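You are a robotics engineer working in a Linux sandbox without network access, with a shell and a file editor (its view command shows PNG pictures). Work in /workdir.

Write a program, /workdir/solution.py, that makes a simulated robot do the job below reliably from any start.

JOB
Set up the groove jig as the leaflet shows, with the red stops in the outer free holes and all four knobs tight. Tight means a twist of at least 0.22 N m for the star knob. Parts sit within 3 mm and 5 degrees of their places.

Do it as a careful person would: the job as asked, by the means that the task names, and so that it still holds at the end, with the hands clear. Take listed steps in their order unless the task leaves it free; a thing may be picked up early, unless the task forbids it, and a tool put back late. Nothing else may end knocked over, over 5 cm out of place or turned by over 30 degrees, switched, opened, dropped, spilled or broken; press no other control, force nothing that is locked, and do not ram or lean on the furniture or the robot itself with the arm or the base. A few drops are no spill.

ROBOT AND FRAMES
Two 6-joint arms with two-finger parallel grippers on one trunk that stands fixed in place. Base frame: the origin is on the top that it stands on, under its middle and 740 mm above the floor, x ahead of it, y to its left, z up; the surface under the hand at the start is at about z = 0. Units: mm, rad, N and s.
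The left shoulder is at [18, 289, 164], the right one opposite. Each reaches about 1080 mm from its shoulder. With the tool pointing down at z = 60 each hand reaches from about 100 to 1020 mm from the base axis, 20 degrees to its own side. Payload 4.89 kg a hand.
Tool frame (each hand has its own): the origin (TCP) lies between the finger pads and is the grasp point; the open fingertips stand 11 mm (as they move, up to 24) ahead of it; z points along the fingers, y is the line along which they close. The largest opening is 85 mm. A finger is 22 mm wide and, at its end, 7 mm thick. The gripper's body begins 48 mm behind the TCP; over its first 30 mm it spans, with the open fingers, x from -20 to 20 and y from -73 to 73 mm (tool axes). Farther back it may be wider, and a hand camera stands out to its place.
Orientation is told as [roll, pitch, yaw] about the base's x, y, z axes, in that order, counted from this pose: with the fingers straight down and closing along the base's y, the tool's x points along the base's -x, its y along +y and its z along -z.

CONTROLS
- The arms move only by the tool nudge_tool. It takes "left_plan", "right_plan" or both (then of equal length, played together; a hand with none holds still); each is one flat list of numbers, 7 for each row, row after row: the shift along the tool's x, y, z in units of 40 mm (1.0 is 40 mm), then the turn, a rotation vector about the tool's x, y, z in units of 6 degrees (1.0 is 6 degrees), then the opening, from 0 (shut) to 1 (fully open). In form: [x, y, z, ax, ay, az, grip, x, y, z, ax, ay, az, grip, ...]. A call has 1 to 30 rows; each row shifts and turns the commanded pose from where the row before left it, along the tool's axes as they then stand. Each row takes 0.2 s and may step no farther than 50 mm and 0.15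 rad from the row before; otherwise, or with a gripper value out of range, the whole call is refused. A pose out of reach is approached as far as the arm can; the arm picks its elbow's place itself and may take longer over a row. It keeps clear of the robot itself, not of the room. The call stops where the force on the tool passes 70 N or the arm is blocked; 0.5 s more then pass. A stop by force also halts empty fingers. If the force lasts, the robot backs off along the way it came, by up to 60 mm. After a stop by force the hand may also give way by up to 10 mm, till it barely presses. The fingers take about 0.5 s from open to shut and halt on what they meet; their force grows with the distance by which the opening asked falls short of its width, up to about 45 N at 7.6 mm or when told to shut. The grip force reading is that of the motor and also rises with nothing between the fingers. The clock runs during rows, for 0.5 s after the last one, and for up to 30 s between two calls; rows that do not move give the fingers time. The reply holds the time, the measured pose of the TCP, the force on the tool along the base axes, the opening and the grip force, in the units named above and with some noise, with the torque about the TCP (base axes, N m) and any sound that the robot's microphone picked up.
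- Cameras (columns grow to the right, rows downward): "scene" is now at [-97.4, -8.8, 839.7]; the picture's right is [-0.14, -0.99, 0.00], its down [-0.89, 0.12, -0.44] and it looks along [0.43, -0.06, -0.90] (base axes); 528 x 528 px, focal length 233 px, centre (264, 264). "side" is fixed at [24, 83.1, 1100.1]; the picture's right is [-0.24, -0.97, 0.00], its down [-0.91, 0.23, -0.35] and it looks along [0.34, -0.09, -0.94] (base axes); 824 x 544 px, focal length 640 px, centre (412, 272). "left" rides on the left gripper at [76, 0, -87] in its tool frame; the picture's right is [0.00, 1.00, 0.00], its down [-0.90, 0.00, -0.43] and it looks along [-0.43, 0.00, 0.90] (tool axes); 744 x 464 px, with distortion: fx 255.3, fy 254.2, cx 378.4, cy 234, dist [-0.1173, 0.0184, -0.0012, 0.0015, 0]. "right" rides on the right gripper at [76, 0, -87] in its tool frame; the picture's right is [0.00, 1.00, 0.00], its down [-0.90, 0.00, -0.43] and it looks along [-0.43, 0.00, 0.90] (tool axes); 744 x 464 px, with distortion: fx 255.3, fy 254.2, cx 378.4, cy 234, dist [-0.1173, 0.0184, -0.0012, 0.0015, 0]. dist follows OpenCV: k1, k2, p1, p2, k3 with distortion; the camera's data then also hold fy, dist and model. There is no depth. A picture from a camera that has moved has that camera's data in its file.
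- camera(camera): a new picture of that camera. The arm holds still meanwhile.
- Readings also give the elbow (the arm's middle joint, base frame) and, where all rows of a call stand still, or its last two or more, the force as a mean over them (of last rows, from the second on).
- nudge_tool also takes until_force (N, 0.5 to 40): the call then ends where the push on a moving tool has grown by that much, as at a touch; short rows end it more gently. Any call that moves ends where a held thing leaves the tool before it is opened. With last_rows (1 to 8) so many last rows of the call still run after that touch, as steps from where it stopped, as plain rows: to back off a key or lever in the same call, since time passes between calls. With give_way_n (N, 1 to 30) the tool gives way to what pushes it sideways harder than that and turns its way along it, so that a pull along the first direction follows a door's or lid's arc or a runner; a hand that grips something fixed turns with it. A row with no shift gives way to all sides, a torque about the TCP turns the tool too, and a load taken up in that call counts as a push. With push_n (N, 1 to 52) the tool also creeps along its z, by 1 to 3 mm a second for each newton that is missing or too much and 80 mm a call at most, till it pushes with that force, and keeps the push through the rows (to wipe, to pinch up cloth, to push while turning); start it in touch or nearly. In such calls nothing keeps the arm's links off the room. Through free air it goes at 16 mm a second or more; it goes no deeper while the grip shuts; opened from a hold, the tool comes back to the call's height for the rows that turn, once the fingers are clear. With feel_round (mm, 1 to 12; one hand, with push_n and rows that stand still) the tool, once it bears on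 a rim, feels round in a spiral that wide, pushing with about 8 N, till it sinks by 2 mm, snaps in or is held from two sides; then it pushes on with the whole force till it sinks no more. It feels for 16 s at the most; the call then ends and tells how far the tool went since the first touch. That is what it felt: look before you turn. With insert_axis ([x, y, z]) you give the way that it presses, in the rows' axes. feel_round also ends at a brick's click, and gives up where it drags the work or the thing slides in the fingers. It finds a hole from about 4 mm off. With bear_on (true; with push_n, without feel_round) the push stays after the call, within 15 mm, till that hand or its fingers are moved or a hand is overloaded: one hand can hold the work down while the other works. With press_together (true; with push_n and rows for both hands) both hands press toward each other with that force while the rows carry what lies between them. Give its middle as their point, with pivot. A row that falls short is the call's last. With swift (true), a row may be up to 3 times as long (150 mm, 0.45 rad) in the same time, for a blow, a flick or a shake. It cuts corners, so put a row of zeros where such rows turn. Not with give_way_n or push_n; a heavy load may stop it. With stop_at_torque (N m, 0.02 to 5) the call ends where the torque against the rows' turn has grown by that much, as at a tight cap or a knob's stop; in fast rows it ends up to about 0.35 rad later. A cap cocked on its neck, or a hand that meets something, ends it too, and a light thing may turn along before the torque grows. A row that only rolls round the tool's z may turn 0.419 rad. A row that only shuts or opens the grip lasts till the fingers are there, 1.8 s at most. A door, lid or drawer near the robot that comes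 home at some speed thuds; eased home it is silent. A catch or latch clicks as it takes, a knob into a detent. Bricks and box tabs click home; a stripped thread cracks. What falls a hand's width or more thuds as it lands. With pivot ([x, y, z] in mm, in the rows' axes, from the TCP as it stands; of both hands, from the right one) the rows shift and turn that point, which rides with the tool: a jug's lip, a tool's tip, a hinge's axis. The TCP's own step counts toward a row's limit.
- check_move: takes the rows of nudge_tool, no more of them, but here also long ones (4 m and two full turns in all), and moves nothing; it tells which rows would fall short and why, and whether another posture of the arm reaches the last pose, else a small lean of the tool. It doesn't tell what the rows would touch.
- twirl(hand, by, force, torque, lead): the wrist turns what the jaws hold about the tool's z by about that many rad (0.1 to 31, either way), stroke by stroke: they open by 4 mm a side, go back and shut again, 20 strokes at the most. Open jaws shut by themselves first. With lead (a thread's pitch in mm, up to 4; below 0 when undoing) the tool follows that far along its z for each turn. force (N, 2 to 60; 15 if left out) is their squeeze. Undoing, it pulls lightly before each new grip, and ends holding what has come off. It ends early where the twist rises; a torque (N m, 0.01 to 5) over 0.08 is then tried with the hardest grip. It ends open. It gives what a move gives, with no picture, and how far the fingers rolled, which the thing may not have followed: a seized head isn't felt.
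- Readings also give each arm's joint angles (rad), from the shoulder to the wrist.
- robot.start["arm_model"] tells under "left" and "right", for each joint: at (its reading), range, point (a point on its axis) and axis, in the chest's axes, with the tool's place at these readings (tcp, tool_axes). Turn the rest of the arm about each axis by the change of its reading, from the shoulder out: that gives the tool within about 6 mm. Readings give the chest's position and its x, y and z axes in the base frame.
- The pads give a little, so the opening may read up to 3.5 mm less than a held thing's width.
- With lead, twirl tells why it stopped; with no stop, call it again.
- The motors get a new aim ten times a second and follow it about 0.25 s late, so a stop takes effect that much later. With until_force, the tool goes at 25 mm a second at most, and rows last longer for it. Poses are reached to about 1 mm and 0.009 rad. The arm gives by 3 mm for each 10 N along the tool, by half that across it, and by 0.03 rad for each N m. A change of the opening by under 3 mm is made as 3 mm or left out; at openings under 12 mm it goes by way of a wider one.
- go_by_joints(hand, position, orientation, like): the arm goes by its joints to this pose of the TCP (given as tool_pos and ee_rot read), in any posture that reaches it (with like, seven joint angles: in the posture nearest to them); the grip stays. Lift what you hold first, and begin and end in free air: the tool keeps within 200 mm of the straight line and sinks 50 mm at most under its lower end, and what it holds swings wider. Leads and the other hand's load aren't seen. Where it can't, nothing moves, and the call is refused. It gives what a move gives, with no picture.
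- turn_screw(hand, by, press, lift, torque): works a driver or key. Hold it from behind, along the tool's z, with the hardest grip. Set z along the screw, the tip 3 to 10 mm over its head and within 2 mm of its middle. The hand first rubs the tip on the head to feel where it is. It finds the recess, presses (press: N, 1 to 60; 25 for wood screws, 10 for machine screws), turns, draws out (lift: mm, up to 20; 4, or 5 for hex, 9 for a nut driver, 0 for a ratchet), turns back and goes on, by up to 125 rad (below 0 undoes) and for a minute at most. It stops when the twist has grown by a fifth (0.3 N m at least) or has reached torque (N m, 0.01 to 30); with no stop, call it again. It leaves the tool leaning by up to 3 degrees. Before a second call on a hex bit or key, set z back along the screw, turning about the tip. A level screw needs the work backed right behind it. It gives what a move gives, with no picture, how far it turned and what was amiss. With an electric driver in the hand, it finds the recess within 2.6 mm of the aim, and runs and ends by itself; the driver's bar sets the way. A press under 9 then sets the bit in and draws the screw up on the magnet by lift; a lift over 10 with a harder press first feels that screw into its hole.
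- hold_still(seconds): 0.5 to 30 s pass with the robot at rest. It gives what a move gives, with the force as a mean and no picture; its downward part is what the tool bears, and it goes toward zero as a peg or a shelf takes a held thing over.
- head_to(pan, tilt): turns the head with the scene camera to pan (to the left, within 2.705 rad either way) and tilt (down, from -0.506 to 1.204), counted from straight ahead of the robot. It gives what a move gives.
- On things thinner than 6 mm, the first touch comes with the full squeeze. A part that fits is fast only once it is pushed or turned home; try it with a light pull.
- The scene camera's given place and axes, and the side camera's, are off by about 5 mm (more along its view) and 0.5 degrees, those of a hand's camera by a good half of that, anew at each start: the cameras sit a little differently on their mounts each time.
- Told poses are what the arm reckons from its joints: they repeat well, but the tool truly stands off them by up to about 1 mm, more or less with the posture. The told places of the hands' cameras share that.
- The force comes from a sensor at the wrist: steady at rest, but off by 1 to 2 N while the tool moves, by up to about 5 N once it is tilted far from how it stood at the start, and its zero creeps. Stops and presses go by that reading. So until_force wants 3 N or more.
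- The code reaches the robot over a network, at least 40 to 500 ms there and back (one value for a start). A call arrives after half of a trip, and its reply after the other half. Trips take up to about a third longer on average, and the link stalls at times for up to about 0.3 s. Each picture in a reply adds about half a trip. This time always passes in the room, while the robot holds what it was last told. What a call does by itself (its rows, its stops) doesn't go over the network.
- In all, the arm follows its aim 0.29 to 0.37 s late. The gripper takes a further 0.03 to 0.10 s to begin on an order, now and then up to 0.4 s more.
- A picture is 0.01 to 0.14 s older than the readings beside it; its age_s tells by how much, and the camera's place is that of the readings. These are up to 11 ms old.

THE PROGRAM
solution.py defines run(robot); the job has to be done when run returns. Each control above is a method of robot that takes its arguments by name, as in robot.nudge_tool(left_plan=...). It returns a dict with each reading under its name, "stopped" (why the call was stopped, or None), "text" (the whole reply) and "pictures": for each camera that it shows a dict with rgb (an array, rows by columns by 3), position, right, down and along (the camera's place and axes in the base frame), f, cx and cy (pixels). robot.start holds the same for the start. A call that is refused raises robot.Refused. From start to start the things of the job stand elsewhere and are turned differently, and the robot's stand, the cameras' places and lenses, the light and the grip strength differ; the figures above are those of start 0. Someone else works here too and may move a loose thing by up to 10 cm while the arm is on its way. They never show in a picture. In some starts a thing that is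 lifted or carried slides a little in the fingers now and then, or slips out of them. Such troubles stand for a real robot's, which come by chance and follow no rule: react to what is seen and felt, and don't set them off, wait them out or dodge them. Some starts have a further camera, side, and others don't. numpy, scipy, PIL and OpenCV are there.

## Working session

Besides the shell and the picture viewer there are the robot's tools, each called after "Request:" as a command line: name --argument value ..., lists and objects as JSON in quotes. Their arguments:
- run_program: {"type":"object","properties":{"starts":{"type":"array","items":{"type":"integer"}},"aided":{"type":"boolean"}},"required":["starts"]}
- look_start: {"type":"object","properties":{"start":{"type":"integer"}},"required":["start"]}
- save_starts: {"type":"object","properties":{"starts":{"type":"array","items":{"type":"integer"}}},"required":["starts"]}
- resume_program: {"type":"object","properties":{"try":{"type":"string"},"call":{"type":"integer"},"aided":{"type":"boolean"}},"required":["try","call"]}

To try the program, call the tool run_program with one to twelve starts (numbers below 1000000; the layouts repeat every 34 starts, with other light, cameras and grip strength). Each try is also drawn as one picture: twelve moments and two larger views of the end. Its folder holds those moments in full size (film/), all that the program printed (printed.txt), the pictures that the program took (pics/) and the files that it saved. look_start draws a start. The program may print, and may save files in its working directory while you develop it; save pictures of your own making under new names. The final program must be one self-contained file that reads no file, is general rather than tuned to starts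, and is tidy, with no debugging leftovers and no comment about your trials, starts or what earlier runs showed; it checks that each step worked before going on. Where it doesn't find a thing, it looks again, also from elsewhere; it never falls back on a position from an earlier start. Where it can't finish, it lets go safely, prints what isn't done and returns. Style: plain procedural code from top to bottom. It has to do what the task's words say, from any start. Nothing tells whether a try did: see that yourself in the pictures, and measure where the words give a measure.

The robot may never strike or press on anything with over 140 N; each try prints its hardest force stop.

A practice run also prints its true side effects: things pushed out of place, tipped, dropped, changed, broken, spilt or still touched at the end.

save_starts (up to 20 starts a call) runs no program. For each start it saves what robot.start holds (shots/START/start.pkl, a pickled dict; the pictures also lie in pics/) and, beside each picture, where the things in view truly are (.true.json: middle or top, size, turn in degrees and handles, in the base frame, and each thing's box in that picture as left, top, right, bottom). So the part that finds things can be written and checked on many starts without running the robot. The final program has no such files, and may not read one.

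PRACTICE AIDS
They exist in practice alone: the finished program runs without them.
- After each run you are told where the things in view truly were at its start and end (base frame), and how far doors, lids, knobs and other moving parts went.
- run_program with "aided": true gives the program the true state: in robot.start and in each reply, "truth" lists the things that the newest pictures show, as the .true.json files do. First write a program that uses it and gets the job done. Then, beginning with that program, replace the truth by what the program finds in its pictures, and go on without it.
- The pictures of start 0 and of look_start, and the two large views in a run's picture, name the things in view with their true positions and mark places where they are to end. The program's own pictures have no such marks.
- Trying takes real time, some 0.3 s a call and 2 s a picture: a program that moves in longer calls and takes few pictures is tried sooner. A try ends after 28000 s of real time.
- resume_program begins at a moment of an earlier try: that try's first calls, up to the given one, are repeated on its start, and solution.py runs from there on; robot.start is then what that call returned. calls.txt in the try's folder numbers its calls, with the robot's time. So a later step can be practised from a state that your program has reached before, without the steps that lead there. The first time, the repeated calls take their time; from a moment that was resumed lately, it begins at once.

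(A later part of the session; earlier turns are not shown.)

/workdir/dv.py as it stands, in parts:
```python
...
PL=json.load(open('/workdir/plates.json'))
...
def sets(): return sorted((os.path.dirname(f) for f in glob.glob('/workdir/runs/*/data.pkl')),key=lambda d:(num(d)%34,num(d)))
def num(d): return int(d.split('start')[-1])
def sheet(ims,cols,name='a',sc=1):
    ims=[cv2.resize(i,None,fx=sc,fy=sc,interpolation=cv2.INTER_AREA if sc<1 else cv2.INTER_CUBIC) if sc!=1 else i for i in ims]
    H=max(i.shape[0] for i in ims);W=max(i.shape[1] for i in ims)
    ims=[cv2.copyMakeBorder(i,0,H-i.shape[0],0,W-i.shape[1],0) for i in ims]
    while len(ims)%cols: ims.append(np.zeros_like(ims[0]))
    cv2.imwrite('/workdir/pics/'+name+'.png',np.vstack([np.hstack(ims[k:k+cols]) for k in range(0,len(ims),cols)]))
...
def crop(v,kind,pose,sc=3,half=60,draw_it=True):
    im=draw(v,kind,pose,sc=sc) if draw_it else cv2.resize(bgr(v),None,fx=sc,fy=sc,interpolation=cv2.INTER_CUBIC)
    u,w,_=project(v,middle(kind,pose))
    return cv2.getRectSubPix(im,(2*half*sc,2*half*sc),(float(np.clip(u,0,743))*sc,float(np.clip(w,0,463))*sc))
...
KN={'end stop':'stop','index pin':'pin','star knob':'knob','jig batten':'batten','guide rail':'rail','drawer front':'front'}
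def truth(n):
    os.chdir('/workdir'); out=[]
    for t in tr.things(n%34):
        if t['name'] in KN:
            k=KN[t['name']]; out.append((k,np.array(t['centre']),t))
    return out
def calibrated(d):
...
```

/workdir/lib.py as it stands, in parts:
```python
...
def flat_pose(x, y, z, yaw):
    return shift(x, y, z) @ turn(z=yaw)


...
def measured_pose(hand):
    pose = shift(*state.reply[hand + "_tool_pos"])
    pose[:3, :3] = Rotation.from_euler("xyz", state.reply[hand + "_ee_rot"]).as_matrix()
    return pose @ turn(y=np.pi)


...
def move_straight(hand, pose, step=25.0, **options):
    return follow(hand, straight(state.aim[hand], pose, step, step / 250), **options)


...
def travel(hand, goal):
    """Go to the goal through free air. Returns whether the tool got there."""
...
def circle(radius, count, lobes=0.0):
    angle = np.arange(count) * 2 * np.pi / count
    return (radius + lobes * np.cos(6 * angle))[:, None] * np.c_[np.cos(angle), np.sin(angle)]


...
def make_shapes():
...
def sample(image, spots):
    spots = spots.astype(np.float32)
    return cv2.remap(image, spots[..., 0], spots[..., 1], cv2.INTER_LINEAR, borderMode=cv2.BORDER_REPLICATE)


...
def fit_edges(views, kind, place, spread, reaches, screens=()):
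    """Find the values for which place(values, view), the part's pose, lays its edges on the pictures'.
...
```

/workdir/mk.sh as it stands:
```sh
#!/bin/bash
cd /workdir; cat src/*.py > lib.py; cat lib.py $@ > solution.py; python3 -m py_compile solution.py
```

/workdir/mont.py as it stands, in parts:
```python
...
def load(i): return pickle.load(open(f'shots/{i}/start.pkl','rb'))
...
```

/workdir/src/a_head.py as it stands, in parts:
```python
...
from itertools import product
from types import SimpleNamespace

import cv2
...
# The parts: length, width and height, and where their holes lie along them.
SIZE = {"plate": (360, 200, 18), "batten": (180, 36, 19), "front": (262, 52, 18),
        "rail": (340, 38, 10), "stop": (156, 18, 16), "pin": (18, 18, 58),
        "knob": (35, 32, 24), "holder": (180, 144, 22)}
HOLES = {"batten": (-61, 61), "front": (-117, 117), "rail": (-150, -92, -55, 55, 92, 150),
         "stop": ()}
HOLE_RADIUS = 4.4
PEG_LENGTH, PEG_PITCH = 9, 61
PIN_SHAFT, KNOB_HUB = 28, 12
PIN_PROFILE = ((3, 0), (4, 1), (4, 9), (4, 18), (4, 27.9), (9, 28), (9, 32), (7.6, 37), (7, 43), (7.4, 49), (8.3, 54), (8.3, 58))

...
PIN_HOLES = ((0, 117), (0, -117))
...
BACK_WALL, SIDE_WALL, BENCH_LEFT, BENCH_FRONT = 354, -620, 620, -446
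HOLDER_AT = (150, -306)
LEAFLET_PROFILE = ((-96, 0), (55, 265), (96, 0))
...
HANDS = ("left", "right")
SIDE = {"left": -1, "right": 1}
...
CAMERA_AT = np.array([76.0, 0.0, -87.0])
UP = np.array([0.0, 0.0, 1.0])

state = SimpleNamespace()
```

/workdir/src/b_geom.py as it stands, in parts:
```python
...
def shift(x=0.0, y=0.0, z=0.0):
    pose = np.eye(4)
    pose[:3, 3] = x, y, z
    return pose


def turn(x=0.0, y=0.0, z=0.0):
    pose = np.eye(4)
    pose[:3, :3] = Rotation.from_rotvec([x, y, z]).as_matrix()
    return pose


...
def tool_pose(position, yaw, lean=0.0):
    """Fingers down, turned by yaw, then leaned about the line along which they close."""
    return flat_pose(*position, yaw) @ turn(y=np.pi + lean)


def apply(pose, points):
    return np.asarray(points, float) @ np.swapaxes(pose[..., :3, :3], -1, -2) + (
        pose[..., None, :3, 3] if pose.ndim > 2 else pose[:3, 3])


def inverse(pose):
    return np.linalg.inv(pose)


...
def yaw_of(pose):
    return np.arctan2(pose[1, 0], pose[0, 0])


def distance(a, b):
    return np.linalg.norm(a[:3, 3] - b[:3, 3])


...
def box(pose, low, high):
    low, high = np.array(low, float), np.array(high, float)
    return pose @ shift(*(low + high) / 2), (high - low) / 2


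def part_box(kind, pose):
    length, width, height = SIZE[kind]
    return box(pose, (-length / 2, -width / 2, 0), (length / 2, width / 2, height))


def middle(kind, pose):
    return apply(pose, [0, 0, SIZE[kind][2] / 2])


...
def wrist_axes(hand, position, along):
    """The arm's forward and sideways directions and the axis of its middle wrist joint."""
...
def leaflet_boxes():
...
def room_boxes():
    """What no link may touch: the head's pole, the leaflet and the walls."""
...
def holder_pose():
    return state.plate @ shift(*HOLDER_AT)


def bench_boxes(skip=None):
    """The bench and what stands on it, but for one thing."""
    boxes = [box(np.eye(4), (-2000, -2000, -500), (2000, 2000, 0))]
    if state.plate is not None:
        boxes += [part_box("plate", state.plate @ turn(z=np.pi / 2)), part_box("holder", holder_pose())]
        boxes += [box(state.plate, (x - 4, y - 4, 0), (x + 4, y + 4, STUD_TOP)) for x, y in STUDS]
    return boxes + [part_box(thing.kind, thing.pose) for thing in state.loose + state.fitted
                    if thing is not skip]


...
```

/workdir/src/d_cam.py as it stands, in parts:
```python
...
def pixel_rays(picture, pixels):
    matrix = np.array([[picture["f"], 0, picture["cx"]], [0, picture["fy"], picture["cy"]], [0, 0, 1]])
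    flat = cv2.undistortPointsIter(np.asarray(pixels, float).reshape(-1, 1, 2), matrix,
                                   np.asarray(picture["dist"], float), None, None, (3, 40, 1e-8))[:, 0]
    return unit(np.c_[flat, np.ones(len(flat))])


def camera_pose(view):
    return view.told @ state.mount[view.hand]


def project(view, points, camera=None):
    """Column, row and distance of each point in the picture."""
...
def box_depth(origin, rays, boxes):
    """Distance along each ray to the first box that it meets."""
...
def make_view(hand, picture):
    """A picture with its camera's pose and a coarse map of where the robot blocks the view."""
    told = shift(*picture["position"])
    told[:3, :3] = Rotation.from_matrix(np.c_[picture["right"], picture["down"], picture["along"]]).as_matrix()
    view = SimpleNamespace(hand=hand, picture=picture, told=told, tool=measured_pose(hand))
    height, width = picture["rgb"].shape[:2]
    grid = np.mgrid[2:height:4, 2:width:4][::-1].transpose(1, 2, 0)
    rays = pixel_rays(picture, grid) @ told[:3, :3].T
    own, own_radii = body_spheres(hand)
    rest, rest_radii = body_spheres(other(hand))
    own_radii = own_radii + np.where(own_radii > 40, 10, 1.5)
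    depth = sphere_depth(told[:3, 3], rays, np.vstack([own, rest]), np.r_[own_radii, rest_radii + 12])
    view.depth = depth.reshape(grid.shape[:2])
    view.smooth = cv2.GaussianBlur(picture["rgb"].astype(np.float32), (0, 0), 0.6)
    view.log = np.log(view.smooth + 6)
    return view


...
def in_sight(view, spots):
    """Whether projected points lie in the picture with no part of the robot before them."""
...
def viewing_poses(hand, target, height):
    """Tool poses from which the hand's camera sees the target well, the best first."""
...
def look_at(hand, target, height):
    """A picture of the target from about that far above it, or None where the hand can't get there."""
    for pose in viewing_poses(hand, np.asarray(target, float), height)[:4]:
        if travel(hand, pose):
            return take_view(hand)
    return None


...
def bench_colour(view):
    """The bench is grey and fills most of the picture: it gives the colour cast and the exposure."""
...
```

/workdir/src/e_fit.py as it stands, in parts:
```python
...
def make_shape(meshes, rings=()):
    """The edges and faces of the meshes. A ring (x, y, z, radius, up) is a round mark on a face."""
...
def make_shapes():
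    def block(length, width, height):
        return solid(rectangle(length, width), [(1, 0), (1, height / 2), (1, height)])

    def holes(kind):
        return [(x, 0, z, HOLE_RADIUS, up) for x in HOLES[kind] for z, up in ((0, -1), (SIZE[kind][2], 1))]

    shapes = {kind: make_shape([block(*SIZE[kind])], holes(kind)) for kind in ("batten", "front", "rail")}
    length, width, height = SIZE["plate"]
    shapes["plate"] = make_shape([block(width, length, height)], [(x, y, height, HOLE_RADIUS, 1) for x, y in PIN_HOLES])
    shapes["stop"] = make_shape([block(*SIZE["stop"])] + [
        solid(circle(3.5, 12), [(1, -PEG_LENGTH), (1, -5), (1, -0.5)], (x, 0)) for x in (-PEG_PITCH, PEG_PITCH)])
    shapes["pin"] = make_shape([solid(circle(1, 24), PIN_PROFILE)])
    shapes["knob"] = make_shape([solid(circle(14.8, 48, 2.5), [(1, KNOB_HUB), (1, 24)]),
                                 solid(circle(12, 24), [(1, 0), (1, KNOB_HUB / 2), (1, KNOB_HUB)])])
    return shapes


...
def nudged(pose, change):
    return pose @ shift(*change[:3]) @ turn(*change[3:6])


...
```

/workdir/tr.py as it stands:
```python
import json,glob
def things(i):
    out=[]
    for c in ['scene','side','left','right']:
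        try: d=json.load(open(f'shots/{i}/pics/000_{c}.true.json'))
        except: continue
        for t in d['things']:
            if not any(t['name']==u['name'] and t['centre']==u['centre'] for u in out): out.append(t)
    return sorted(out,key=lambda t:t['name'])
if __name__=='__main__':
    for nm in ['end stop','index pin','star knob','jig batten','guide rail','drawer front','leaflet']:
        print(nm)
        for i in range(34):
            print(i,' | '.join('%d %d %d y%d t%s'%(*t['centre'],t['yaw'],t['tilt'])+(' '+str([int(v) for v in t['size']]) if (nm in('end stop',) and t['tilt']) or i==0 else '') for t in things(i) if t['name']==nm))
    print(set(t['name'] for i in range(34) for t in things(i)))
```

View /workdir/pics/a.png

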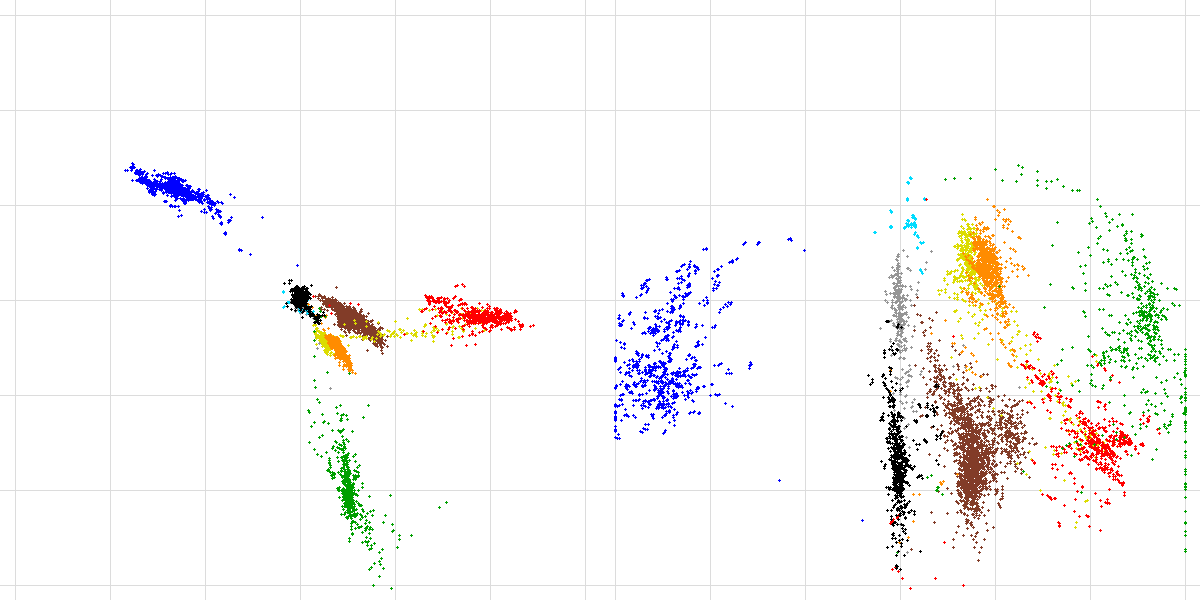

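```bash
cd /workdir && cat > src/f_find.py <<'E'


# ---------------------------------------------------------------- finding things

def ramp(value, low, high):
    return np.clip((value - low) / (high - low), 0, 1)


def likeness(view, kind):
    """Per pixel: how much it looks like the kind, how much its hue alone does, and its tone."""
    colour = view.log - view.bench
    light, red, blue = colour[..., 1], colour[..., 0] - colour[..., 1], colour[..., 2] - colour[..., 1]
    if kind in ("front", "leaflet", "knob"):
        hue = ramp(np.abs(red - blue), 0.42, 0.3) * ramp(np.abs(red + 0.8 * blue), 0.16, 0.09)
        tone = -light if kind == "knob" else light
        return np.dstack([hue * ramp(tone - 0.2 * (kind == "knob"), -0.1, 0.2), hue, tone])
    if kind == "plate":
        hue = ramp(red + 0.8 * blue, 0.04, 0.1) * ramp(red, 0.65, 0.5) * ramp(light, 0.1, -0.2)
    elif kind == "batten":
        hue = ramp(red - blue, 0.24, 0.36) * ramp(blue, -0.7, -0.55) * ramp(red + blue, 0.13, 0.05)
    elif kind == "rail":
        hue = ramp(blue - red, 0.3, 0.7)
    elif kind == "stop":
        hue = ramp(red + 0.5 * blue, 0.35, 0.55)
    else:
        hue = ramp(-blue - red, 0.2, 0.45)
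    return np.dstack([hue, hue, 0 * hue])


def probes(kind):
    """Points round the part at its top and bottom: a little inside it, and a little outside."""
    length, width, height = SIZE[kind]
    if kind in ("pin", "knob"):
        rims = [circle(radius, 12) for radius in ((4, 13) if kind == "pin" else (9, 21))]
    else:
        share = np.array([(x, y) for x in np.linspace(-1, 1, 8) for y in (-1, 1)]
                         + [(x, y) for x in (-1, 1) for y in np.linspace(-1, 1, 4)])
        outward = np.where(np.arange(24)[:, None] < 16, (0, 1), (1, 0)) * np.sign(share)
        inner = share * (length / 2 - 4, width / 2 - 4)
        rims = [inner, inner + 9 * outward]
    low = PIN_SHAFT if kind == "pin" else 0
    inset = min(3, height / 2)
    levels = ((low + inset, height - inset), (low - 3, height + 3))
    return np.array([[np.c_[rim, np.full(len(rim), z)] for z in pair] for rim, pair in zip(rims, levels)])


def screened(view, screens):
    """The view with these boxes blocking it as well."""
    camera = camera_pose(view)
    depth = box_depth(camera[:3, 3], view.rays @ camera[:3, :3].T, screens).reshape(view.depth.shape)
    return SimpleNamespace(**{**vars(view), "depth": np.minimum(view.depth, depth + 3)})


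def colour_match(views, images, kind, poses):
    """For each pose: the evidence that the part is there, and how well what is seen of it agrees."""
    points = probes(kind)
    world = apply(poses, points.reshape(-1, 3))
    agreed, total = 0.0, 0.0
    for view, image in zip(views, images):
        spots = project(view, world)
        seen = in_sight(view, spots).reshape(len(poses), 4, -1).all(1)
        values = sample(image, spots).reshape(len(poses), *points.shape[:3], 3)
        inner, outer = values[:, 0].mean(1), values[:, 1]
        differs = np.maximum(1 - outer[..., 1], ramp(inner[:, None, :, 2] - outer[..., 2], 0.08, 0.28)).max(1)
        weight = np.minimum(330 / spots[:, 0, 2], 1.3) ** 2
        agreed = agreed + weight * (seen * inner[..., 0] * differs).mean(1)
        total = total + weight * seen.mean(1)
    return agreed - 0.4 * total, agreed / (total + 0.1)


def changes(values):
    """Poses from rows of three shifts and a rotation vector."""
    poses = np.tile(np.eye(4), (len(values), 1, 1))
    poses[:, :3, :3], poses[:, :3, 3] = Rotation.from_rotvec(values[:, 3:]).as_matrix(), values[:, :3]
    return poses


def improve(views, images, kind, poses, vary, keep=60):
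    """Keep the poses that match best and try small changes to them. Returns them, the best first."""
    scores = colour_match(views, images, kind, poses)[0]
    for scale in (1.0, 1.0, 0.6, 0.4, 0.25, 0.15):
        best = np.argsort(-scores)[:keep]
        trials = vary(np.repeat(poses[best], 8, 0), scale)
        poses = np.concatenate([poses[best], trials])
        scores = np.r_[scores[best], colour_match(views, images, kind, trials)[0]]
    return poses[np.argsort(-scores)[:keep]]


def moved_about(kind, poses, values):
    """The poses shifted and turned about the part's middle, by values in the base's axes."""
    centres = middle(kind, poses)
    steps = changes(values)
    steps[:, :3, 3] += centres - (steps[:, :3, :3] @ centres[..., None])[..., 0]
    return steps @ poses


def varied(kind, lift=0.0):
    """A way to vary poses on the bench at random; with lift also in height and tilt."""
    length = max(SIZE[kind])

    def vary(poses, scale):
        spread = np.array([5, 5, lift, lift / length, lift / length, 20 / length])
        values = state.random.normal(size=(len(poses), 6)) * spread * scale
        values[:, :2] += poses[:, :2, 0] * state.random.normal(0, scale * length / 15, (len(poses), 1))
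        return moved_about(kind, poses, values)
    return vary


def resting_poses(kind):
    """The ways in which the part can lie on a level top at z = 0, the usual one first."""
    length, width, height = SIZE[kind]
    if kind == "pin":
        return [np.eye(4), shift(z=4) @ turn(y=np.pi / 2 - PIN_SLOPE)]
    poses = [np.eye(4), shift(z=width / 2) @ turn(x=np.pi / 2), shift(z=height) @ turn(x=np.pi)]
    if kind == "stop":
        return poses + [shift(z=PEG_LENGTH)]
    return poses if kind == "knob" else poses[:2] if kind == "batten" else poses[:1]


def support_height(points):
    """Height of the bench, the plate, the holder or a fitted part under each point."""
    height = np.zeros(points.shape[:-1])
    for pose, half in support_boxes():
        over = (np.abs(apply(inverse(pose), points))[..., :2] < half[:2]).all(-1)
        height = np.where(over, np.maximum(height, pose[2, 3] + half[2]), height)
    return height


def on_bench(points):
    local = apply(inverse(state.plate), points)
    return ((local[..., :2] > (BENCH_FRONT, SIDE_WALL)) & (local[..., :2] < (BACK_WALL, BENCH_LEFT))).all(-1)


def seed_poses(views, images, kind, near, reach, count=2400):
    """Random resting poses that put the part on pixels which look like it."""
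    poses = []
    for view, image in zip(views, images):
        camera = camera_pose(view)
        rays = view.rays @ camera[:3, :3].T
        rays = rays / np.maximum(-rays[:, 2:], 0.1)
        points = camera[:3, 3] + rays * (camera[2, 3] - 20)
        like = image[2::4, 2::4, 0]
        chance = (np.maximum(like - cv2.blur(like, (15, 15)), 0) ** 2).ravel() * (
            (view.depth.ravel() > np.linalg.norm(points - camera[:3, 3], axis=1) - 60) & (rays[:, 2] < -0.99)
            & (np.linalg.norm(points[:, :2] - near[:2], axis=1) < reach) & on_bench(points))
        if chance.sum() < 0.1:
            continue
        picks = state.random.choice(len(rays), count // len(views), p=chance / chance.sum())
        rests = np.array(resting_poses(kind))
        rests = rests[state.random.integers(-len(rests), len(rests), len(picks)).clip(0)]
        values = np.zeros((len(picks), 6))
        values[:, 5] = state.random.uniform(-np.pi, np.pi, len(picks))
        rests = changes(values) @ rests
        spot = np.zeros((len(picks), 1, 3)) + (0, 0, 44 if kind == "pin" else SIZE[kind][2] / 2)
        spot[:, 0, 0] = state.random.uniform(-0.35, 0.35, len(picks)) * SIZE[kind][0] * (kind in HOLES)
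        spot = apply(rests, spot)[:, 0]
        floor = support_height(camera[:3, 3] + rays[picks] * (camera[2, 3] - spot[:, 2:] - state.random.uniform(
            0, 45, (len(picks), 1))))
        rests[:, :3, 3] += camera[:3, 3] + rays[picks] * (camera[2, 3] - spot[:, 2] - floor)[:, None] - spot
        poses.append(rests)
    return np.concatenate(poses) if poses else None


def fit_pose(views, kind, pose, spread, reaches=(6, 4, 2.5, 2.5), screens=()):
    """Fit the part's edges, moving it in the base's axes. Returns the pose, share and count."""
    def place(values, _=None):
        return moved_about(kind, pose[None], values[None])[0]

    values, share, count = fit_edges(views, kind, place, np.maximum(spread, 1e-6), reaches, screens)
    return place(values), share, count
E
python3 - <<'E'
p='/workdir/src/a_head.py'; s=open(p).read()
s=s.replace("PIN_SHAFT, KNOB_HUB = 28, 12\n","PIN_SHAFT, PIN_SLOPE, KNOB_HUB = 28, 0.0, 12\n")
s=s.replace('"holder": (180, 144, 22)}','"holder": (180, 144, 22), "leaflet": (420, 305, 1)}')
open(p,'w').write(s)
p='/workdir/src/b_geom.py'; s=open(p).read()
s=s.replace("""def middle(kind, pose):
    return apply(pose, [0, 0, SIZE[kind][2] / 2])
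""","""def middle(kind, pose):
    return pose[..., :3, 3] + pose[..., :3, 2] * SIZE[kind][2] / 2
""")
s=s.replace('''def bench_boxes(skip=None):''','''def support_boxes():
    """The level tops on which a loose part may lie."""
    return [part_box("plate", state.plate @ turn(z=np.pi / 2)), part_box("holder", holder_pose())] + [
        part_box(thing.kind, thing.pose) for thing in state.fitted if thing.kind in HOLES]


def bench_boxes(skip=None):''')
open(p,'w').write(s)
p='/workdir/src/d_cam.py'; s=open(p).read()
s=s.replace("""    rays = pixel_rays(picture, grid) @ told[:3, :3].T
""","""    view.rays = pixel_rays(picture, grid)
    rays = view.rays @ told[:3, :3].T
""")
s=s.replace("""    view.log = np.log(view.smooth + 6)
""","""    view.log = np.log(view.smooth + 6)
    view.bench = bench_colour(view)
""")
open(p,'w').write(s)
E
./mk.sh t_init.py t_collect.py
cat > c3.py <<'E'
from dv import *
import time,sys
def grown(b,m): return b[0],b[1]+m
for d in sets():
    V=calibrated(d); T=truth(num(d)); t0=time.time()
    vs=[v for v in V if v.tag!='cal']
    line=[]
    for kind,n in (('batten',2),('front',1),('rail',2),('stop',2),('pin',2),('knob',4)):
        ims=[likeness(v,kind) for v in vs]; scr=room_boxes(); out=[]
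        for k in range(n+1):
            sv=[screened(v,scr) for v in vs]
            P=seed_poses(sv,ims,kind,np.zeros(3),2000)
            if P is None: out.append('none'); break
            P=improve(sv,ims,kind,P,varied(kind))[:1]
            e,q=colour_match(sv,ims,kind,P)
            pose,sh,cnt=fit_pose(vs,kind,P[0],(4,4,1,.005,.005,8/SIZE[kind][0]),screens=scr)
            c=middle(kind,pose); err=min([np.linalg.norm(c[:2]-t[1][:2]) for t in T if t[0]==kind]+[999])
            out.append('%s%.0f/%.1f,%.2f,%.2f'%('*' if k==n else '',err,e[0],q[0],sh))
            scr=scr+[grown(part_box(kind,pose),5)]
        line.append(kind[0]+':'+' '.join(out))
    print(num(d),' | '.join(line),round(time.time()-t0))
E
python3 c3.py
```

```text
2 b:0/2.1,0.97,0.95 1/1.7,0.96,0.95 *3/0.6,0.74,0.23 | f:0/0.8,0.90,0.88 *357/0.2,0.70,0.38 | r:1/0.9,0.94,0.95 1/0.7,0.90,0.88 *233/0.0,0.32,0.32 | s:0/1.8,0.96,0.62 5/1.0,0.92,0.74 *20/0.2,0.50,0.31 | p:0/1.9,0.89,0.83 28/2.1,0.96,0.44 *23/0.5,0.52,0.27 | k:3/2.1,0.97,0.36 5/2.0,0.97,0.39 5/1.9,0.97,0.33 2/1.7,0.96,0.24 *801/0.6,0.69,0.21 9
4 b:0/1.4,0.95,0.83 0/1.0,0.94,0.87 *4/0.5,0.76,0.34 | f:1/1.1,0.89,0.87 *451/0.2,0.70,0.32 | r:0/1.2,0.95,1.00 1/1.0,0.94,0.99 *417/0.0,0.00,0.00 | s:1/1.6,0.94,0.81 0/1.3,0.87,0.37 *9/0.2,0.66,0.36 | p:0/2.0,0.91,0.82 1/1.1,0.87,0.91 *11/0.0,0.40,0.25 | k:3/2.0,0.97,0.34 3/2.0,0.97,0.46 4/1.8,0.96,0.45 3/1.1,0.94,0.42 *228/0.8,0.70,0.27 9
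42 b:0/1.2,0.94,0.91 1/0.7,0.92,0.88 *224/0.5,0.58,0.21 | f:1/0.7,0.83,0.82 *443/0.1,0.48,0.25 | r:1/1.4,0.96,0.97 45/0.5,0.69,0.46 *3/0.3,0.82,0.96 | s:1/1.7,0.95,0.61 1/1.6,0.95,0.85 *389/0.0,0.00,0.00 | p:1/2.0,0.91,0.88 1/1.1,0.94,0.92 *11/0.0,0.38,0.10 | k:4/1.8,0.89,0.33 1/1.7,0.96,0.41 3/1.6,0.96,0.29 2/1.0,0.94,0.41 *715/1.1,0.78,0.28 9
9 b:1/1.4,0.95,0.97 1/0.9,0.92,0.92 *8/0.4,0.74,0.41 | f:1/1.0,0.91,0.96 *340/0.4,0.79,0.56 | r:1/0.9,0.93,0.97 1/0.8,0.91,0.96 *49/0.0,0.28,0.00 | s:1/1.7,0.90,0.56 1/1.4,0.91,0.83 *9/0.4,0.64,0.46 | p:0/2.0,0.93,0.95 1/2.0,0.97,0.87 *589/0.1,0.46,0.13 | k:3/1.7,0.96,0.41 2/1.6,0.94,0.42 5/1.5,0.95,0.38 3/1.4,0.96,0.48 *309/0.7,0.87,0.18 9
47 b:1/1.2,0.95,0.95 0/0.9,0.94,0.95 *272/0.5,0.65,0.28 | f:0/0.9,0.86,0.75 *455/0.1,0.56,0.45 | r:1/1.4,0.96,0.97 0/1.2,0.95,0.99 *403/0.0,0.00,0.00 | s:7/1.5,0.90,0.60 1/1.5,0.96,0.58 *11/0.0,0.04,0.37 | p:1/2.1,0.96,0.88 0/1.7,0.91,0.93 *1/0.0,0.37,0.00 | k:4/1.8,0.96,0.37 3/1.8,0.96,0.40 3/1.5,0.96,0.40 4/1.3,0.95,0.31 *352/0.5,0.85,0.19 9
48 b:0/1.0,0.94,0.94 0/0.8,0.93,0.94 *339/0.4,0.52,0.22 | f:0/0.8,0.85,0.88 *454/0.1,0.52,0.56 | r:1/1.1,0.95,0.99 0/0.9,0.94,0.96 *449/0.0,0.00,0.00 | s:6/1.4,0.95,0.37 7/1.2,0.92,0.43 *8/0.7,0.81,0.27 | p:0/2.1,0.97,0.73 0/0.8,0.93,0.91 *26/0.2,0.45,0.24 | k:3/1.9,0.97,0.41 3/1.8,0.89,0.37 5/1.5,0.96,0.39 3/1.2,0.95,0.34 *130/0.9,0.75,0.24 9
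15 b:1/1.9,0.93,0.86 1/1.6,0.94,0.96 *9/0.8,0.83,0.49 | f:500/0.1,0.49,0.38 *0/1.0,0.92,0.89 | r:1/0.7,0.87,0.96 0/0.9,0.94,0.95 *23/0.1,0.57,0.00 | s:0/1.8,0.92,0.87 1/1.6,0.92,0.90 *7/0.2,0.73,0.56 | p:1/1.9,0.87,0.86 28/1.0,0.83,0.31 *11/0.0,0.39,0.09 | k:5/2.0,0.90,0.37 3/1.9,0.97,0.34 3/1.8,0.97,0.41 6/1.6,0.96,0.32 *142/0.6,0.55,0.17 9
17 b:1/1.3,0.95,0.94 1/0.8,0.92,0.91 *173/0.7,0.66,0.25 | f:1/0.8,0.82,0.88 *491/0.1,0.56,0.56 | r:1/1.4,0.96,0.97 1/1.3,0.96,0.96 *445/0.0,0.00,0.00 | s:1/1.6,0.96,0.89 1/1.4,0.96,0.91 *12/0.0,0.30,0.32 | p:1/2.3,0.94,0.91 1/2.2,0.93,0.96 *3/0.0,0.42,0.00 | k:1/2.0,0.94,0.35 1/1.6,0.96,0.36 4/1.5,0.96,0.44 2/1.3,0.96,0.45 *297/0.8,0.79,0.24 8
52 b:0/1.3,0.84,0.93 31/0.7,0.72,0.32 *1/1.0,0.94,0.93 | f:0/0.8,0.88,0.91 *457/0.1,0.47,0.17 | r:0/1.0,0.94,0.97 1/0.9,0.93,0.96 *126/0.0,0.23,0.00 | s:1/1.8,0.93,0.60 1/1.4,0.91,0.81 *26/0.0,0.31,0.26 | p:0/1.6,0.86,0.88 1/1.2,0.91,0.88 *12/0.0,0.35,0.11 | k:3/1.8,0.96,0.41 6/1.2,0.94,0.38 2/1.2,0.95,0.30 3/0.7,0.92,0.42 *393/0.6,0.89,0.17 9
55 b:1/1.5,0.95,0.90 1/1.5,0.96,0.95 *2/0.5,0.75,0.34 | f:1/0.7,0.86,0.89 *565/0.0,0.42,0.38 | r:0/0.9,0.94,0.97 1/0.9,0.93,0.95 *6/0.0,0.16,0.00 | s:1/1.9,0.95,0.55 2/1.5,0.96,0.63 *396/0.0,0.00,0.00 | p:1/1.4,0.92,0.84 1/1.0,0.82,0.88 *866/0.1,0.41,0.34 | k:5/1.5,0.96,0.36 3/1.3,0.96,0.36 6/1.3,0.93,0.46 6/0.7,0.90,0.45 *765/0.7,0.80,0.23 9
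56 b:1/1.3,0.95,0.94 0/1.2,0.94,0.93 *257/1.0,0.72,0.21 | f:1/0.4,0.63,0.95 *445/0.1,0.59,0.32 | r:1/1.0,0.95,0.98 1/0.8,0.93,0.99 *234/0.0,0.06,0.23 | s:3/1.6,0.88,0.64 0/1.5,0.94,0.60 *5/0.0,0.11,0.36 | p:1/2.0,0.94,0.92 0/1.7,0.94,0.81 *8/0.0,0.38,0.22 | k:2/1.7,0.97,0.36 5/1.5,0.96,0.37 4/1.4,0.96,0.36 6/1.3,0.96,0.46 *392/0.6,0.86,0.13 9
57 b:1/1.8,0.97,0.93 1/1.6,0.95,0.92 *4/0.6,0.77,0.30 | f:1/0.6,0.88,0.95 *361/0.1,0.59,0.18 | r:1/1.0,0.95,0.95 1/0.6,0.91,0.75 *2/0.0,0.29,0.00 | s:1/1.3,0.92,0.76 1/0.9,0.90,0.59 *303/0.0,0.00,0.00 | p:1/1.9,0.94,0.94 1/0.5,0.90,0.98 *11/0.1,0.42,0.38 | k:4/2.0,0.95,0.36 3/1.8,0.97,0.42 1/1.7,0.91,0.46 2/1.6,0.96,0.24 *697/0.6,0.77,0.15 8
28 b:1/1.6,0.96,0.88 4/0.5,0.77,0.24 *1/0.8,0.93,0.94 | f:0/1.4,0.91,0.85 *320/0.2,0.63,0.41 | r:1/0.9,0.90,0.88 0/0.9,0.93,0.95 *0/0.0,0.19,0.00 | s:1/1.8,0.96,0.60 1/1.5,0.95,0.81 *9/0.0,0.18,0.30 | p:1/1.1,0.74,0.43 390/0.5,0.90,0.79 *379/0.1,0.43,0.16 | k:3/2.1,0.92,0.32 3/1.9,0.97,0.37 5/1.7,0.97,0.35 3/1.3,0.95,0.48 *286/0.5,0.89,0.13 9
```

```bash
cd /workdir && cat > c4.py <<'E'
from dv import *
ims=[]
for d in sets():
    V=calibrated(d); T=truth(num(d))
    for k,c,t in T:
        if k!='knob': continue
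        for v in V:
            s=project(v,c)
            if in_sight(v,s) and s[2]<300 and 40<s[0]<700 and 30<s[1]<430:
                P=flat_pose(*c[:2],0,np.radians(t['yaw'])); e=camera_pose(v)[:3,3]-c
                im=crop(v,k,P,5,28,False); im=(255*(im/255.)**.7).astype(np.uint8); cv2.putText(im,'%d %d'%(s[2],np.degrees(np.arccos(e[2]/s[2]))),(3,18),0,.6,(0,255,255),1); ims.append((s[2],im))
ims.sort(key=lambda a:a[0]); print(len(ims)); sheet([i for _,i in ims[:15]],5)
E
python3 c4.py
```

```text
0Traceback (most recent call last):
  File "/workdir/c4.py", line 12, in <module>
    ims.sort(key=lambda a:a[0]); print(len(ims)); sheet([i for _,i in ims[:15]],5)
                                                  ~~~~~^^^^^^^^^^^^^^^^^^^^^^^^^^^
  File "/workdir/dv.py", line 21, in sheet
    H=max(i.shape[0] for i in ims);W=max(i.shape[1] for i in ims)
ValueError: max() iterable argument is empty
```

View /workdir/pics/a.png

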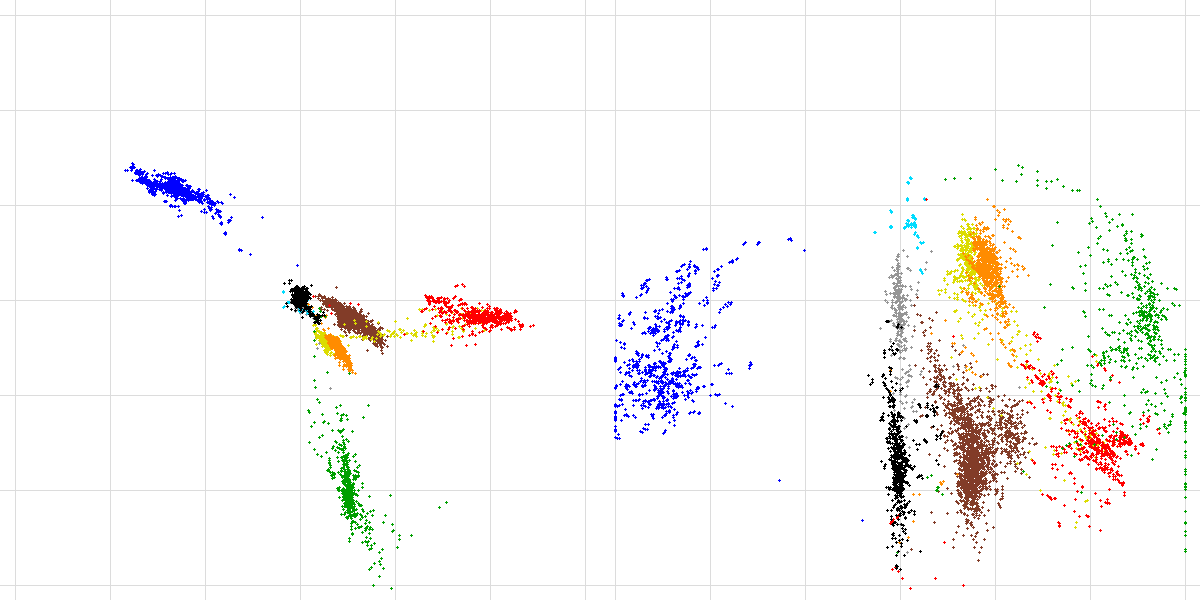

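```bash
cd /workdir && python3 - <<'E'
p='/workdir/src/a_head.py'; s=open(p).read()
s=s.replace('"plate": (360, 200, 18)','"plate": (200, 360, 18)')
s=s.replace('''HOLE_RADIUS = 4.4''','''HOLE_RADIUS = 4.4
NEEDED = {"batten": 2, "front": 1, "pin": 2, "rail": 2, "knob": 4, "stop": 2}''')
s=s.replace("HOLDER_AT = (150, -306)","HOLDER_AT, LEAFLET_AT = (150, -310), (237, 0)")
open(p,'w').write(s)
p='/workdir/src/b_geom.py'; s=open(p).read()
s=s.replace('part_box("plate", state.plate @ turn(z=np.pi / 2))','part_box("plate", state.plate)')
open(p,'w').write(s)
p='/workdir/src/e_fit.py'; s=open(p).read()
s=s.replace('''    length, width, height = SIZE["plate"]
    shapes["plate"] = make_shape([block(width, length, height)], [(x, y, height, HOLE_RADIUS, 1) for x, y in PIN_HOLES])
''','''    shapes["plate"] = make_shape([block(*SIZE["plate"])], [(x, y, SIZE["plate"][2], HOLE_RADIUS, 1) for x, y in PIN_HOLES])
    shapes["leaflet"] = make_shape([block(*SIZE["leaflet"])])
''')
open(p,'w').write(s)
E
cat > src/g_survey.py <<'E'


# ---------------------------------------------------------------- getting to know the bench

def search_round(views, kind, pose, spread, screens=()):
    """Find a big thing that stands somewhere round that pose. Returns its pose and edge share."""
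    views = [screened(view, screens) for view in views]
    images = [likeness(view, kind) for view in views]
    values = state.random.uniform(-1, 1, (2000, 6)) * (spread[0], spread[1], 0, 0, 0, spread[2])
    poses = moved_about(kind, np.tile(pose, (len(values), 1, 1)), values)
    best = improve(views, images, kind, poses, varied(kind))[0]
    pose, share, count = fit_pose(views, kind, best, (5, 5, 3, 0.005, 0.005, 0.02), (8, 6, 4, 2.5), screens)
    level = inverse(flat_pose(0, 0, 0, yaw_of(best))) @ best
    level[:3, 3] = 0, 0, best[2, 3]
    return flat_pose(*pose[:2, 3], 0, yaw_of(pose)) @ level, share * (count > 30)


def locate_jig(views):
    """Find the base plate, and the leaflet behind it."""
    plate, share = search_round(views, "plate", shift(370, 0), (160, 260, 0.3))
    if share < 0.5:
        return False
    (x0, z0), (x1, z1) = LEAFLET_PROFILE[:2]
    panel = shift((x0 + x1) / 2, 0, z1 / 2) @ turn(z=-np.pi / 2) @ turn(x=np.arctan2(z1 - z0, x1 - x0))
    leaflet, share = search_round(views, "leaflet", plate @ shift(*LEAFLET_AT) @ panel, (70, 90, 0.2))
    if share < 0.3:
        return False
    state.plate, state.leaflet = plate, leaflet @ inverse(panel)
    return True


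def calibrate(hand, views):
    """Work out how the hand's camera truly sits, and where this arm finds the plate."""
    def place(values, view):
        return camera_pose(view) @ inverse(nudged(np.eye(4), values)) @ inverse(camera_pose(view)) @ (
            state.plate @ flat_pose(values[6], values[7], 0, values[8]))

    start, best = state.mount[hand], (0.0, None, None)
    for attempt in range(12):
        state.mount[hand] = nudged(start, state.random.normal(size=6) * (2, 2, 4, 0, 0, 0) * (attempt > 0))
        values, share, _ = fit_edges(views, "plate", place, (3, 3, 5, 0.01, 0.01, 0.01, 5, 5, 0.01),
                                     (12, 10, 6, 4, 2.5, 2.5), leaflet_boxes())
        if share > best[0]:
            best = share, nudged(state.mount[hand], values), state.plate @ flat_pose(values[6], values[7], 0, values[8])
        if share > 0.85:
            break
    if best[0] < 0.6:
        state.mount[hand] = start
        return False
    _, state.mount[hand], state.plate = best
    return True
E
./mk.sh t_init.py t_collect.py
cat > c5.py <<'E'
from dv import *
import time
for d in sets():
    V=views(d); n=num(d); t0=time.time()
    ok=locate_jig(V[:1]); lf=[t for t in tr.things(n%34) if t['name']=='leaflet'][0]
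    if not ok: print(n,'fail'); continue
    a=state.plate[:2,3]-PL[str(n%34)]; b=state.leaflet[:2,3]-lf['centre'][:2]
    r=[calibrate(h,[v for v in V if v.hand==h and v.tag=='cal']) for h in HANDS]
    c=state.plate[:2,3]-PL[str(n%34)]; P=state.plate; locate_jig([v for v in V if v.tag!='cal'][:3]); e=state.leaflet[:2,3]-lf['centre'][:2]
    print(n,a.round(1),b.round(1),r,c.round(1),e.round(1),round(np.degrees(yaw_of(state.leaflet))-lf['yaw']-90,1),round(time.time()-t0,1))
E
python3 c5.py
```

```text
2 [-0.1 -1.2] [ 0.7 -1.1] [True, True] [-0.   0.1] [1.9 0.4] -0.0 0.5
4 [1.3 5.8] [4.8 5.2] [True, True] [0.7 0.7] [1.3 1.2] 0.2 0.4
42 [-2.4 -2.1] [ 1.5 -0.2] [True, True] [-0.2  0.8] [1.6 1.2] 0.4 0.4
9 [-2.9 -5. ] [-2.6 -5.7] [True, True] [0.1 0.8] [0.7 1.1] 0.1 0.4
47 [-7.1 -1.5] [-5.8 -2.1] [True, True] [-0.2  0.7] [0.9 0.2] -0.2 0.4
48 [-4.1 -1.9] [-3.4 -2.6] [True, True] [0.1 0. ] [ 0.2 -0.3] 0.1 0.4
15 [-0.4 -1.1] [ 0.5 -1.3] [True, True] [0.4 0.3] [0.7 0.2] -0.1 0.4
17 [ 2.5 -1.4] [ 3.4 -0.2] [True, True] [-0.1  1.4] [1.6 0.3] -0.1 0.4
52 [-0.4 -3.9] [ 1.2 -5.8] [True, True] [-0.3  0. ] [ 0.  -0.3] -0.2 0.4
55 [-1.  -0.9] [2.  1.1] [True, True] [-0.1  0.2] [ 0.8 -0.4] -0.5 0.4
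56 [ 1.3 -1.2] [2.5 0.9] [True, True] [0.3 0.1] [0.9 0.5] -0.0 0.4
57 [ 2.3 -6.9] [ 2.7 -7.8] [True, True] [0.1 0.2] [ 0.7 -0.1] -0.0 0.4
28 [-4.3 -0.1] [-2.4  1.4] [True, True] [-0.7 -0.2] [1. 1.] 0.1 0.4
```

```bash
cd /workdir && cat >> src/f_find.py <<'E'


def look_alikes(kind, pose):
    """Poses that its colour alone can't tell from this one."""
    def about(centre, turns):
        return [pose @ shift(z=centre) @ spin @ shift(z=-centre) for spin in turns]

    if kind == "stop":
        return about(SIZE[kind][2] / 2, [turn(x=k * np.pi / 2) for k in range(4)])
    if kind == "knob":
        return about(12, [turn(x=over) @ turn(z=k * np.pi / 12) for over in (0, np.pi) for k in range(4)])
    if kind == "pin" and abs(pose[2, 2]) < 0.7:
        return [pose, moved_about(kind, pose[None] @ shift(z=28), np.array([[0, 0, 0, 0, 0, np.pi]]))[0]]
    return [pose]


def screens_for(thing=None):
    """The boxes that may hide a part, or would be mistaken for it."""
    return room_boxes() + [part_box("plate", state.plate), part_box("holder", holder_pose())] + [
        thing_box(known.kind, known.pose) for known in state.loose + state.fitted if known is not thing]


def rested(kind, pose):
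    """The pose laid flat on what is under it, where it nearly lies so; else None."""
    centre = middle(kind, pose)
    for rest in resting_poses(kind):
        for spin in ([0] if kind in HOLES else np.arange(24) * np.pi / 12):
            for flip in (0, np.pi):
                guess = rest @ turn(z=spin + flip)
                between = pose[:3, :3] @ guess[:3, :3].T
                flat = turn(z=yaw_of(between)) @ guess
                flat = shift(*(centre - middle(kind, flat))[:2], support_height(centre)) @ flat
                if between[2, 2] > np.cos(0.06 if kind in HOLES else 0.14) and distance(flat, pose) < 4.5:
                    return flat
    return None


def settle(views, kind, pose, screens):
    """Fit a part that lies about there. Returns its pose, its edge share and count."""
    length = max(SIZE[kind])
    free = (4, 4, 4, 0.03, 0.03, 12 / length) if kind in HOLES else (4, 4, 1, 0.03, 0.03, 0.2)
    fits = [fit_pose(views, kind, guess, free, screens=screens) for guess in look_alikes(kind, pose)]
    loose = max(fits, key=lambda fit: fit[1])
    flat = rested(kind, loose[0])
    if flat is None:
        return loose
    flat = fit_pose(views, kind, flat, (2, 2, 0.3, 0, 0, 5 / length), (3, 2.5), screens)
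    return flat if flat[1] > loose[1] - 0.05 else loose


def detect(views, kind, near=np.zeros(3), reach=2000.0, thing=None):
    """The best find of a part of this kind, leaving out those that are known (but for thing)."""
    screens = screens_for(thing)
    twins = [thing_box(kind, known.pose, 5) for known in state.loose + state.fitted
             if known.kind == kind and known is not thing]
    blocked = [screened(view, screens + twins) for view in views]
    images = [likeness(view, kind) for view in views]
    best = None
    for attempt in range(4):
        poses = seed_poses(blocked, images, kind, near, reach)
        if poses is None:
            break
        poses = improve(blocked, images, kind, poses, varied(kind, lift=3.0 * (attempt % 2) * (len(views) > 1)))
        evidence, agreement = colour_match(blocked, images, kind, poses[:1])
        if evidence[0] < 0.1 or agreement[0] < 0.55:
            continue
        pose, share, count = settle(views, kind, poses[0], screens)
        agreement = colour_match(blocked, images, kind, pose[None])[1][0]
        if count >= 20 and agreement > 0.55 and share > (0.55 if best is None else best.share):
            best = SimpleNamespace(kind=kind, pose=pose, share=share)
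            if share > 0.78:
                break
    return best


def missing(kind):
    known = state.loose + state.fitted + [held for held in state.held.values() if held]
    return NEEDED[kind] - sum(thing.kind == kind for thing in known)


def refresh(views):
    """Forget the loose parts that are no longer where they were, and add those newly seen."""
    for thing in list(state.loose):
        blocked = [screened(view, screens_for(thing)) for view in views]
        images = [likeness(view, thing.kind) for view in views]
        evidence, agreement = colour_match(blocked, images, thing.kind, thing.pose[None])
        if evidence[0] < -0.05 and agreement[0] < 0.25:
            state.loose.remove(thing)
    for kind in NEEDED:
        while missing(kind) > 0 and (thing := detect(views, kind)):
            state.loose.append(thing)
E
python3 - <<'E'
p='/workdir/src/b_geom.py'; s=open(p).read()
s=s.replace('''def middle(kind, pose):''','''def thing_box(kind, pose, margin=0.0):
    """The box round a part; round a pin, round its head."""
    length, width, height = SIZE[kind]
    return box(pose, (-length / 2 - margin, -width / 2 - margin, PIN_SHAFT * (kind == "pin") - margin),
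               (length / 2 + margin, width / 2 + margin, height + margin))


def middle(kind, pose):''')
open(p,'w').write(s)
p='/workdir/src/a_head.py'; s=open(p).read()
s=s.replace('''from types import SimpleNamespace
''','''from types import SimpleNamespace
''')
open(p,'w').write(s)
E
cat >> src/g_survey.py <<'E'


def find_jig():
    """Look for the plate and the leaflet, from one place after another."""
    for hand in HANDS:
        move_straight(hand, shift(z=max(0, 345 - state.aim[hand][2, 3])) @ state.aim[hand])
    for hand, x, y, height in (("left", 370, 20, 470), ("right", 370, -20, 470), ("left", 330, 120, 520),
                               ("right", 330, -120, 520)):
        view = look_at(hand, (x, y, 0), height)
        if view and locate_jig([view]):
            return view
    raise Failure("the base plate and the leaflet were not found")


def calibration_views(hand):
    """Pictures of the plate with the hand turned and leaned in several ways."""
    views = []
    for x, z, roll, lean in ((-20, 120, -1.6, 0), (-60, 170, 0, 0.4), (0, 120, 0, -0.35), (-20, 120, 1.6, 0),
                             (-30, 150, 2.6, 0)):
        place = apply(state.plate, (x, 0, z))
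        forward = wrist_axes(hand, place, -UP)[0]
        if travel(hand, tool_pose(place, roll + np.arctan2(forward[1], forward[0]) if roll else 0, lean)):
            views.append(take_view(hand))
    return views


def survey_spots(hand):
    x, y = state.plate[:2, 3]
    if hand == "left":
        return [(x + 90, y + 400), (220, y + 380)]
    return [(200, -130), (230, -400), (x + 80, y - 460), (x + 220, y - 380)]


def survey():
    """Find the jig, calibrate both hand cameras on it and look the bench over."""
    views = [find_jig()]
    for hand in HANDS:
        if not any(calibrate(hand, calibration_views(hand)) for _ in range(2)):
            raise Failure(f"the {hand} camera could not be calibrated on the base plate")
        views += [view for spot in survey_spots(hand) if (view := look_at(hand, (*spot, 0), 330))]
    plate = state.plate
    locate_jig(views)
    state.plate = plate
    refresh(views)
E
python3 - <<'E'
p='/workdir/src/a_head.py'; s=open(p).read()
s=s.replace('''state = SimpleNamespace()
''','''state = SimpleNamespace()


class Failure(Exception):
    """A step can't be done."""
''')
open(p,'w').write(s)
E
cat > t_init.py <<'E'

import pickle,os,json,time
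def begin0(robot):
    state.robot, state.reply = robot, robot.start
    state.shoulder = {h: np.array([60,-420*SIDE[h],164.]) for h in HANDS}
    state.aim = {h: measured_pose(h) for h in HANDS}
    state.grip = {h: 85. for h in HANDS}; state.held = {h: None for h in HANDS}
    state.mount = {h: np.eye(4) for h in HANDS}
    state.plate = state.leaflet = None; state.loose, state.fitted = [], []
    state.random = np.random.default_rng(0); state.shapes=make_shapes()
DATA=[]
_tv=take_view
def take_view(h):
    v=_tv(h); DATA.append((getattr(state,'tag',''),h,v.picture,{k:x for k,x in state.reply.items() if k!='pictures'})); return v
def dump():
    pickle.dump(DATA,open('data2.pkl','wb'))
    pickle.dump({k:v for k,v in vars(state).items() if k not in('robot','reply','shapes')},open('state.pkl','wb'))
def show(): print(' '.join('%s(%.0f,%.0f,%.0f|%.2f|%.2f)'%(t.kind[0],*middle(t.kind,t.pose),t.pose[2,2],t.share) for t in state.loose))
E
cat > t_close.py <<'E'
def run(robot):
    begin0(robot); state.tag='survey'
    survey(); show(); dump()
    n=int(os.getcwd().split('start')[-1])
    T=[(KN[t['name']],np.array(t['centre'])) for t in json.load(open('/workdir/truth.json'))[str(n%34)] for KN in [{'end stop':'stop','index pin':'pin','star knob':'knob'}] if t['name'] in KN]
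    state.loose+=[SimpleNamespace(kind='pin',pose=shift(*c[:2]),share=0) for k,c in T]
    for k,c in [t for t in T if t[0]!='knob']+[t for t in T if t[0]=='knob'][:2]:
        state.tag='close '+k
        P=viewing_poses('right',c,175)
        if not P: print('no view',k,c); continue
        Q=[p for p in P if distance(p@shift(*CAMERA_AT),P[0]@shift(*CAMERA_AT))>70]
        for p in [P[0]]+Q[:1]:
            if travel('right',p): take_view('right')
    dump()
E
python3 -c "
import tr,json
json.dump({str(i):tr.things(i) for i in range(34)},open('truth.json','w'))"
./mk.sh t_init.py t_close.py
cat > c6.py <<'E'
from dv import *
import time
for d in sets()[:4]:
    V=calibrated(d); T=truth(num(d)); t0=time.time()
    refresh([v for v in V if v.tag!='cal'])
    print(num(d),' '.join('%s%.0f|%.2f|%.2f'%(t.kind[0],min(np.linalg.norm(middle(t.kind,t.pose)-u[1]) for u in T if u[0]==t.kind),t.pose[2,2],t.share) for t in state.loose),round(time.time()-t0))
E
python3 c6.py
```

```text
2 b0|1.00|0.94 b1|1.00|0.93 f1|1.00|0.92 p0|1.00|0.82 p2|0.01|0.79 r1|1.00|0.95 r1|1.00|0.95 k1|1.00|0.81 k0|1.00|0.81 k1|1.00|0.78 k1|1.00|0.78 s4|1.00|0.83 s5|0.00|0.75 14
4 b1|1.00|0.84 b1|1.00|0.88 f1|1.00|0.85 p0|1.00|0.82 p1|1.00|0.92 r0|1.00|0.99 r1|1.00|0.98 k0|1.00|0.84 k0|1.00|0.81 k0|1.00|0.85 k3|0.97|0.57 s4|1.00|0.78 s5|1.00|0.72 13
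42 b1|1.00|0.90 b1|1.00|0.88 f1|1.00|0.80 p1|1.00|0.87 p1|1.00|0.91 r1|1.00|0.95 r1|1.00|0.94 k1|1.00|0.84 s4|1.00|0.85 s4|1.00|0.89 10
9 b1|1.00|0.96 b1|1.00|0.92 f1|1.00|0.96 p0|1.00|0.93 p1|1.00|0.87 r1|1.00|0.97 r1|1.00|0.96 k0|1.00|0.77 k0|1.00|0.83 k0|1.00|0.85 k1|1.00|0.88 s4|1.00|0.83 s4|1.00|0.81 12
```

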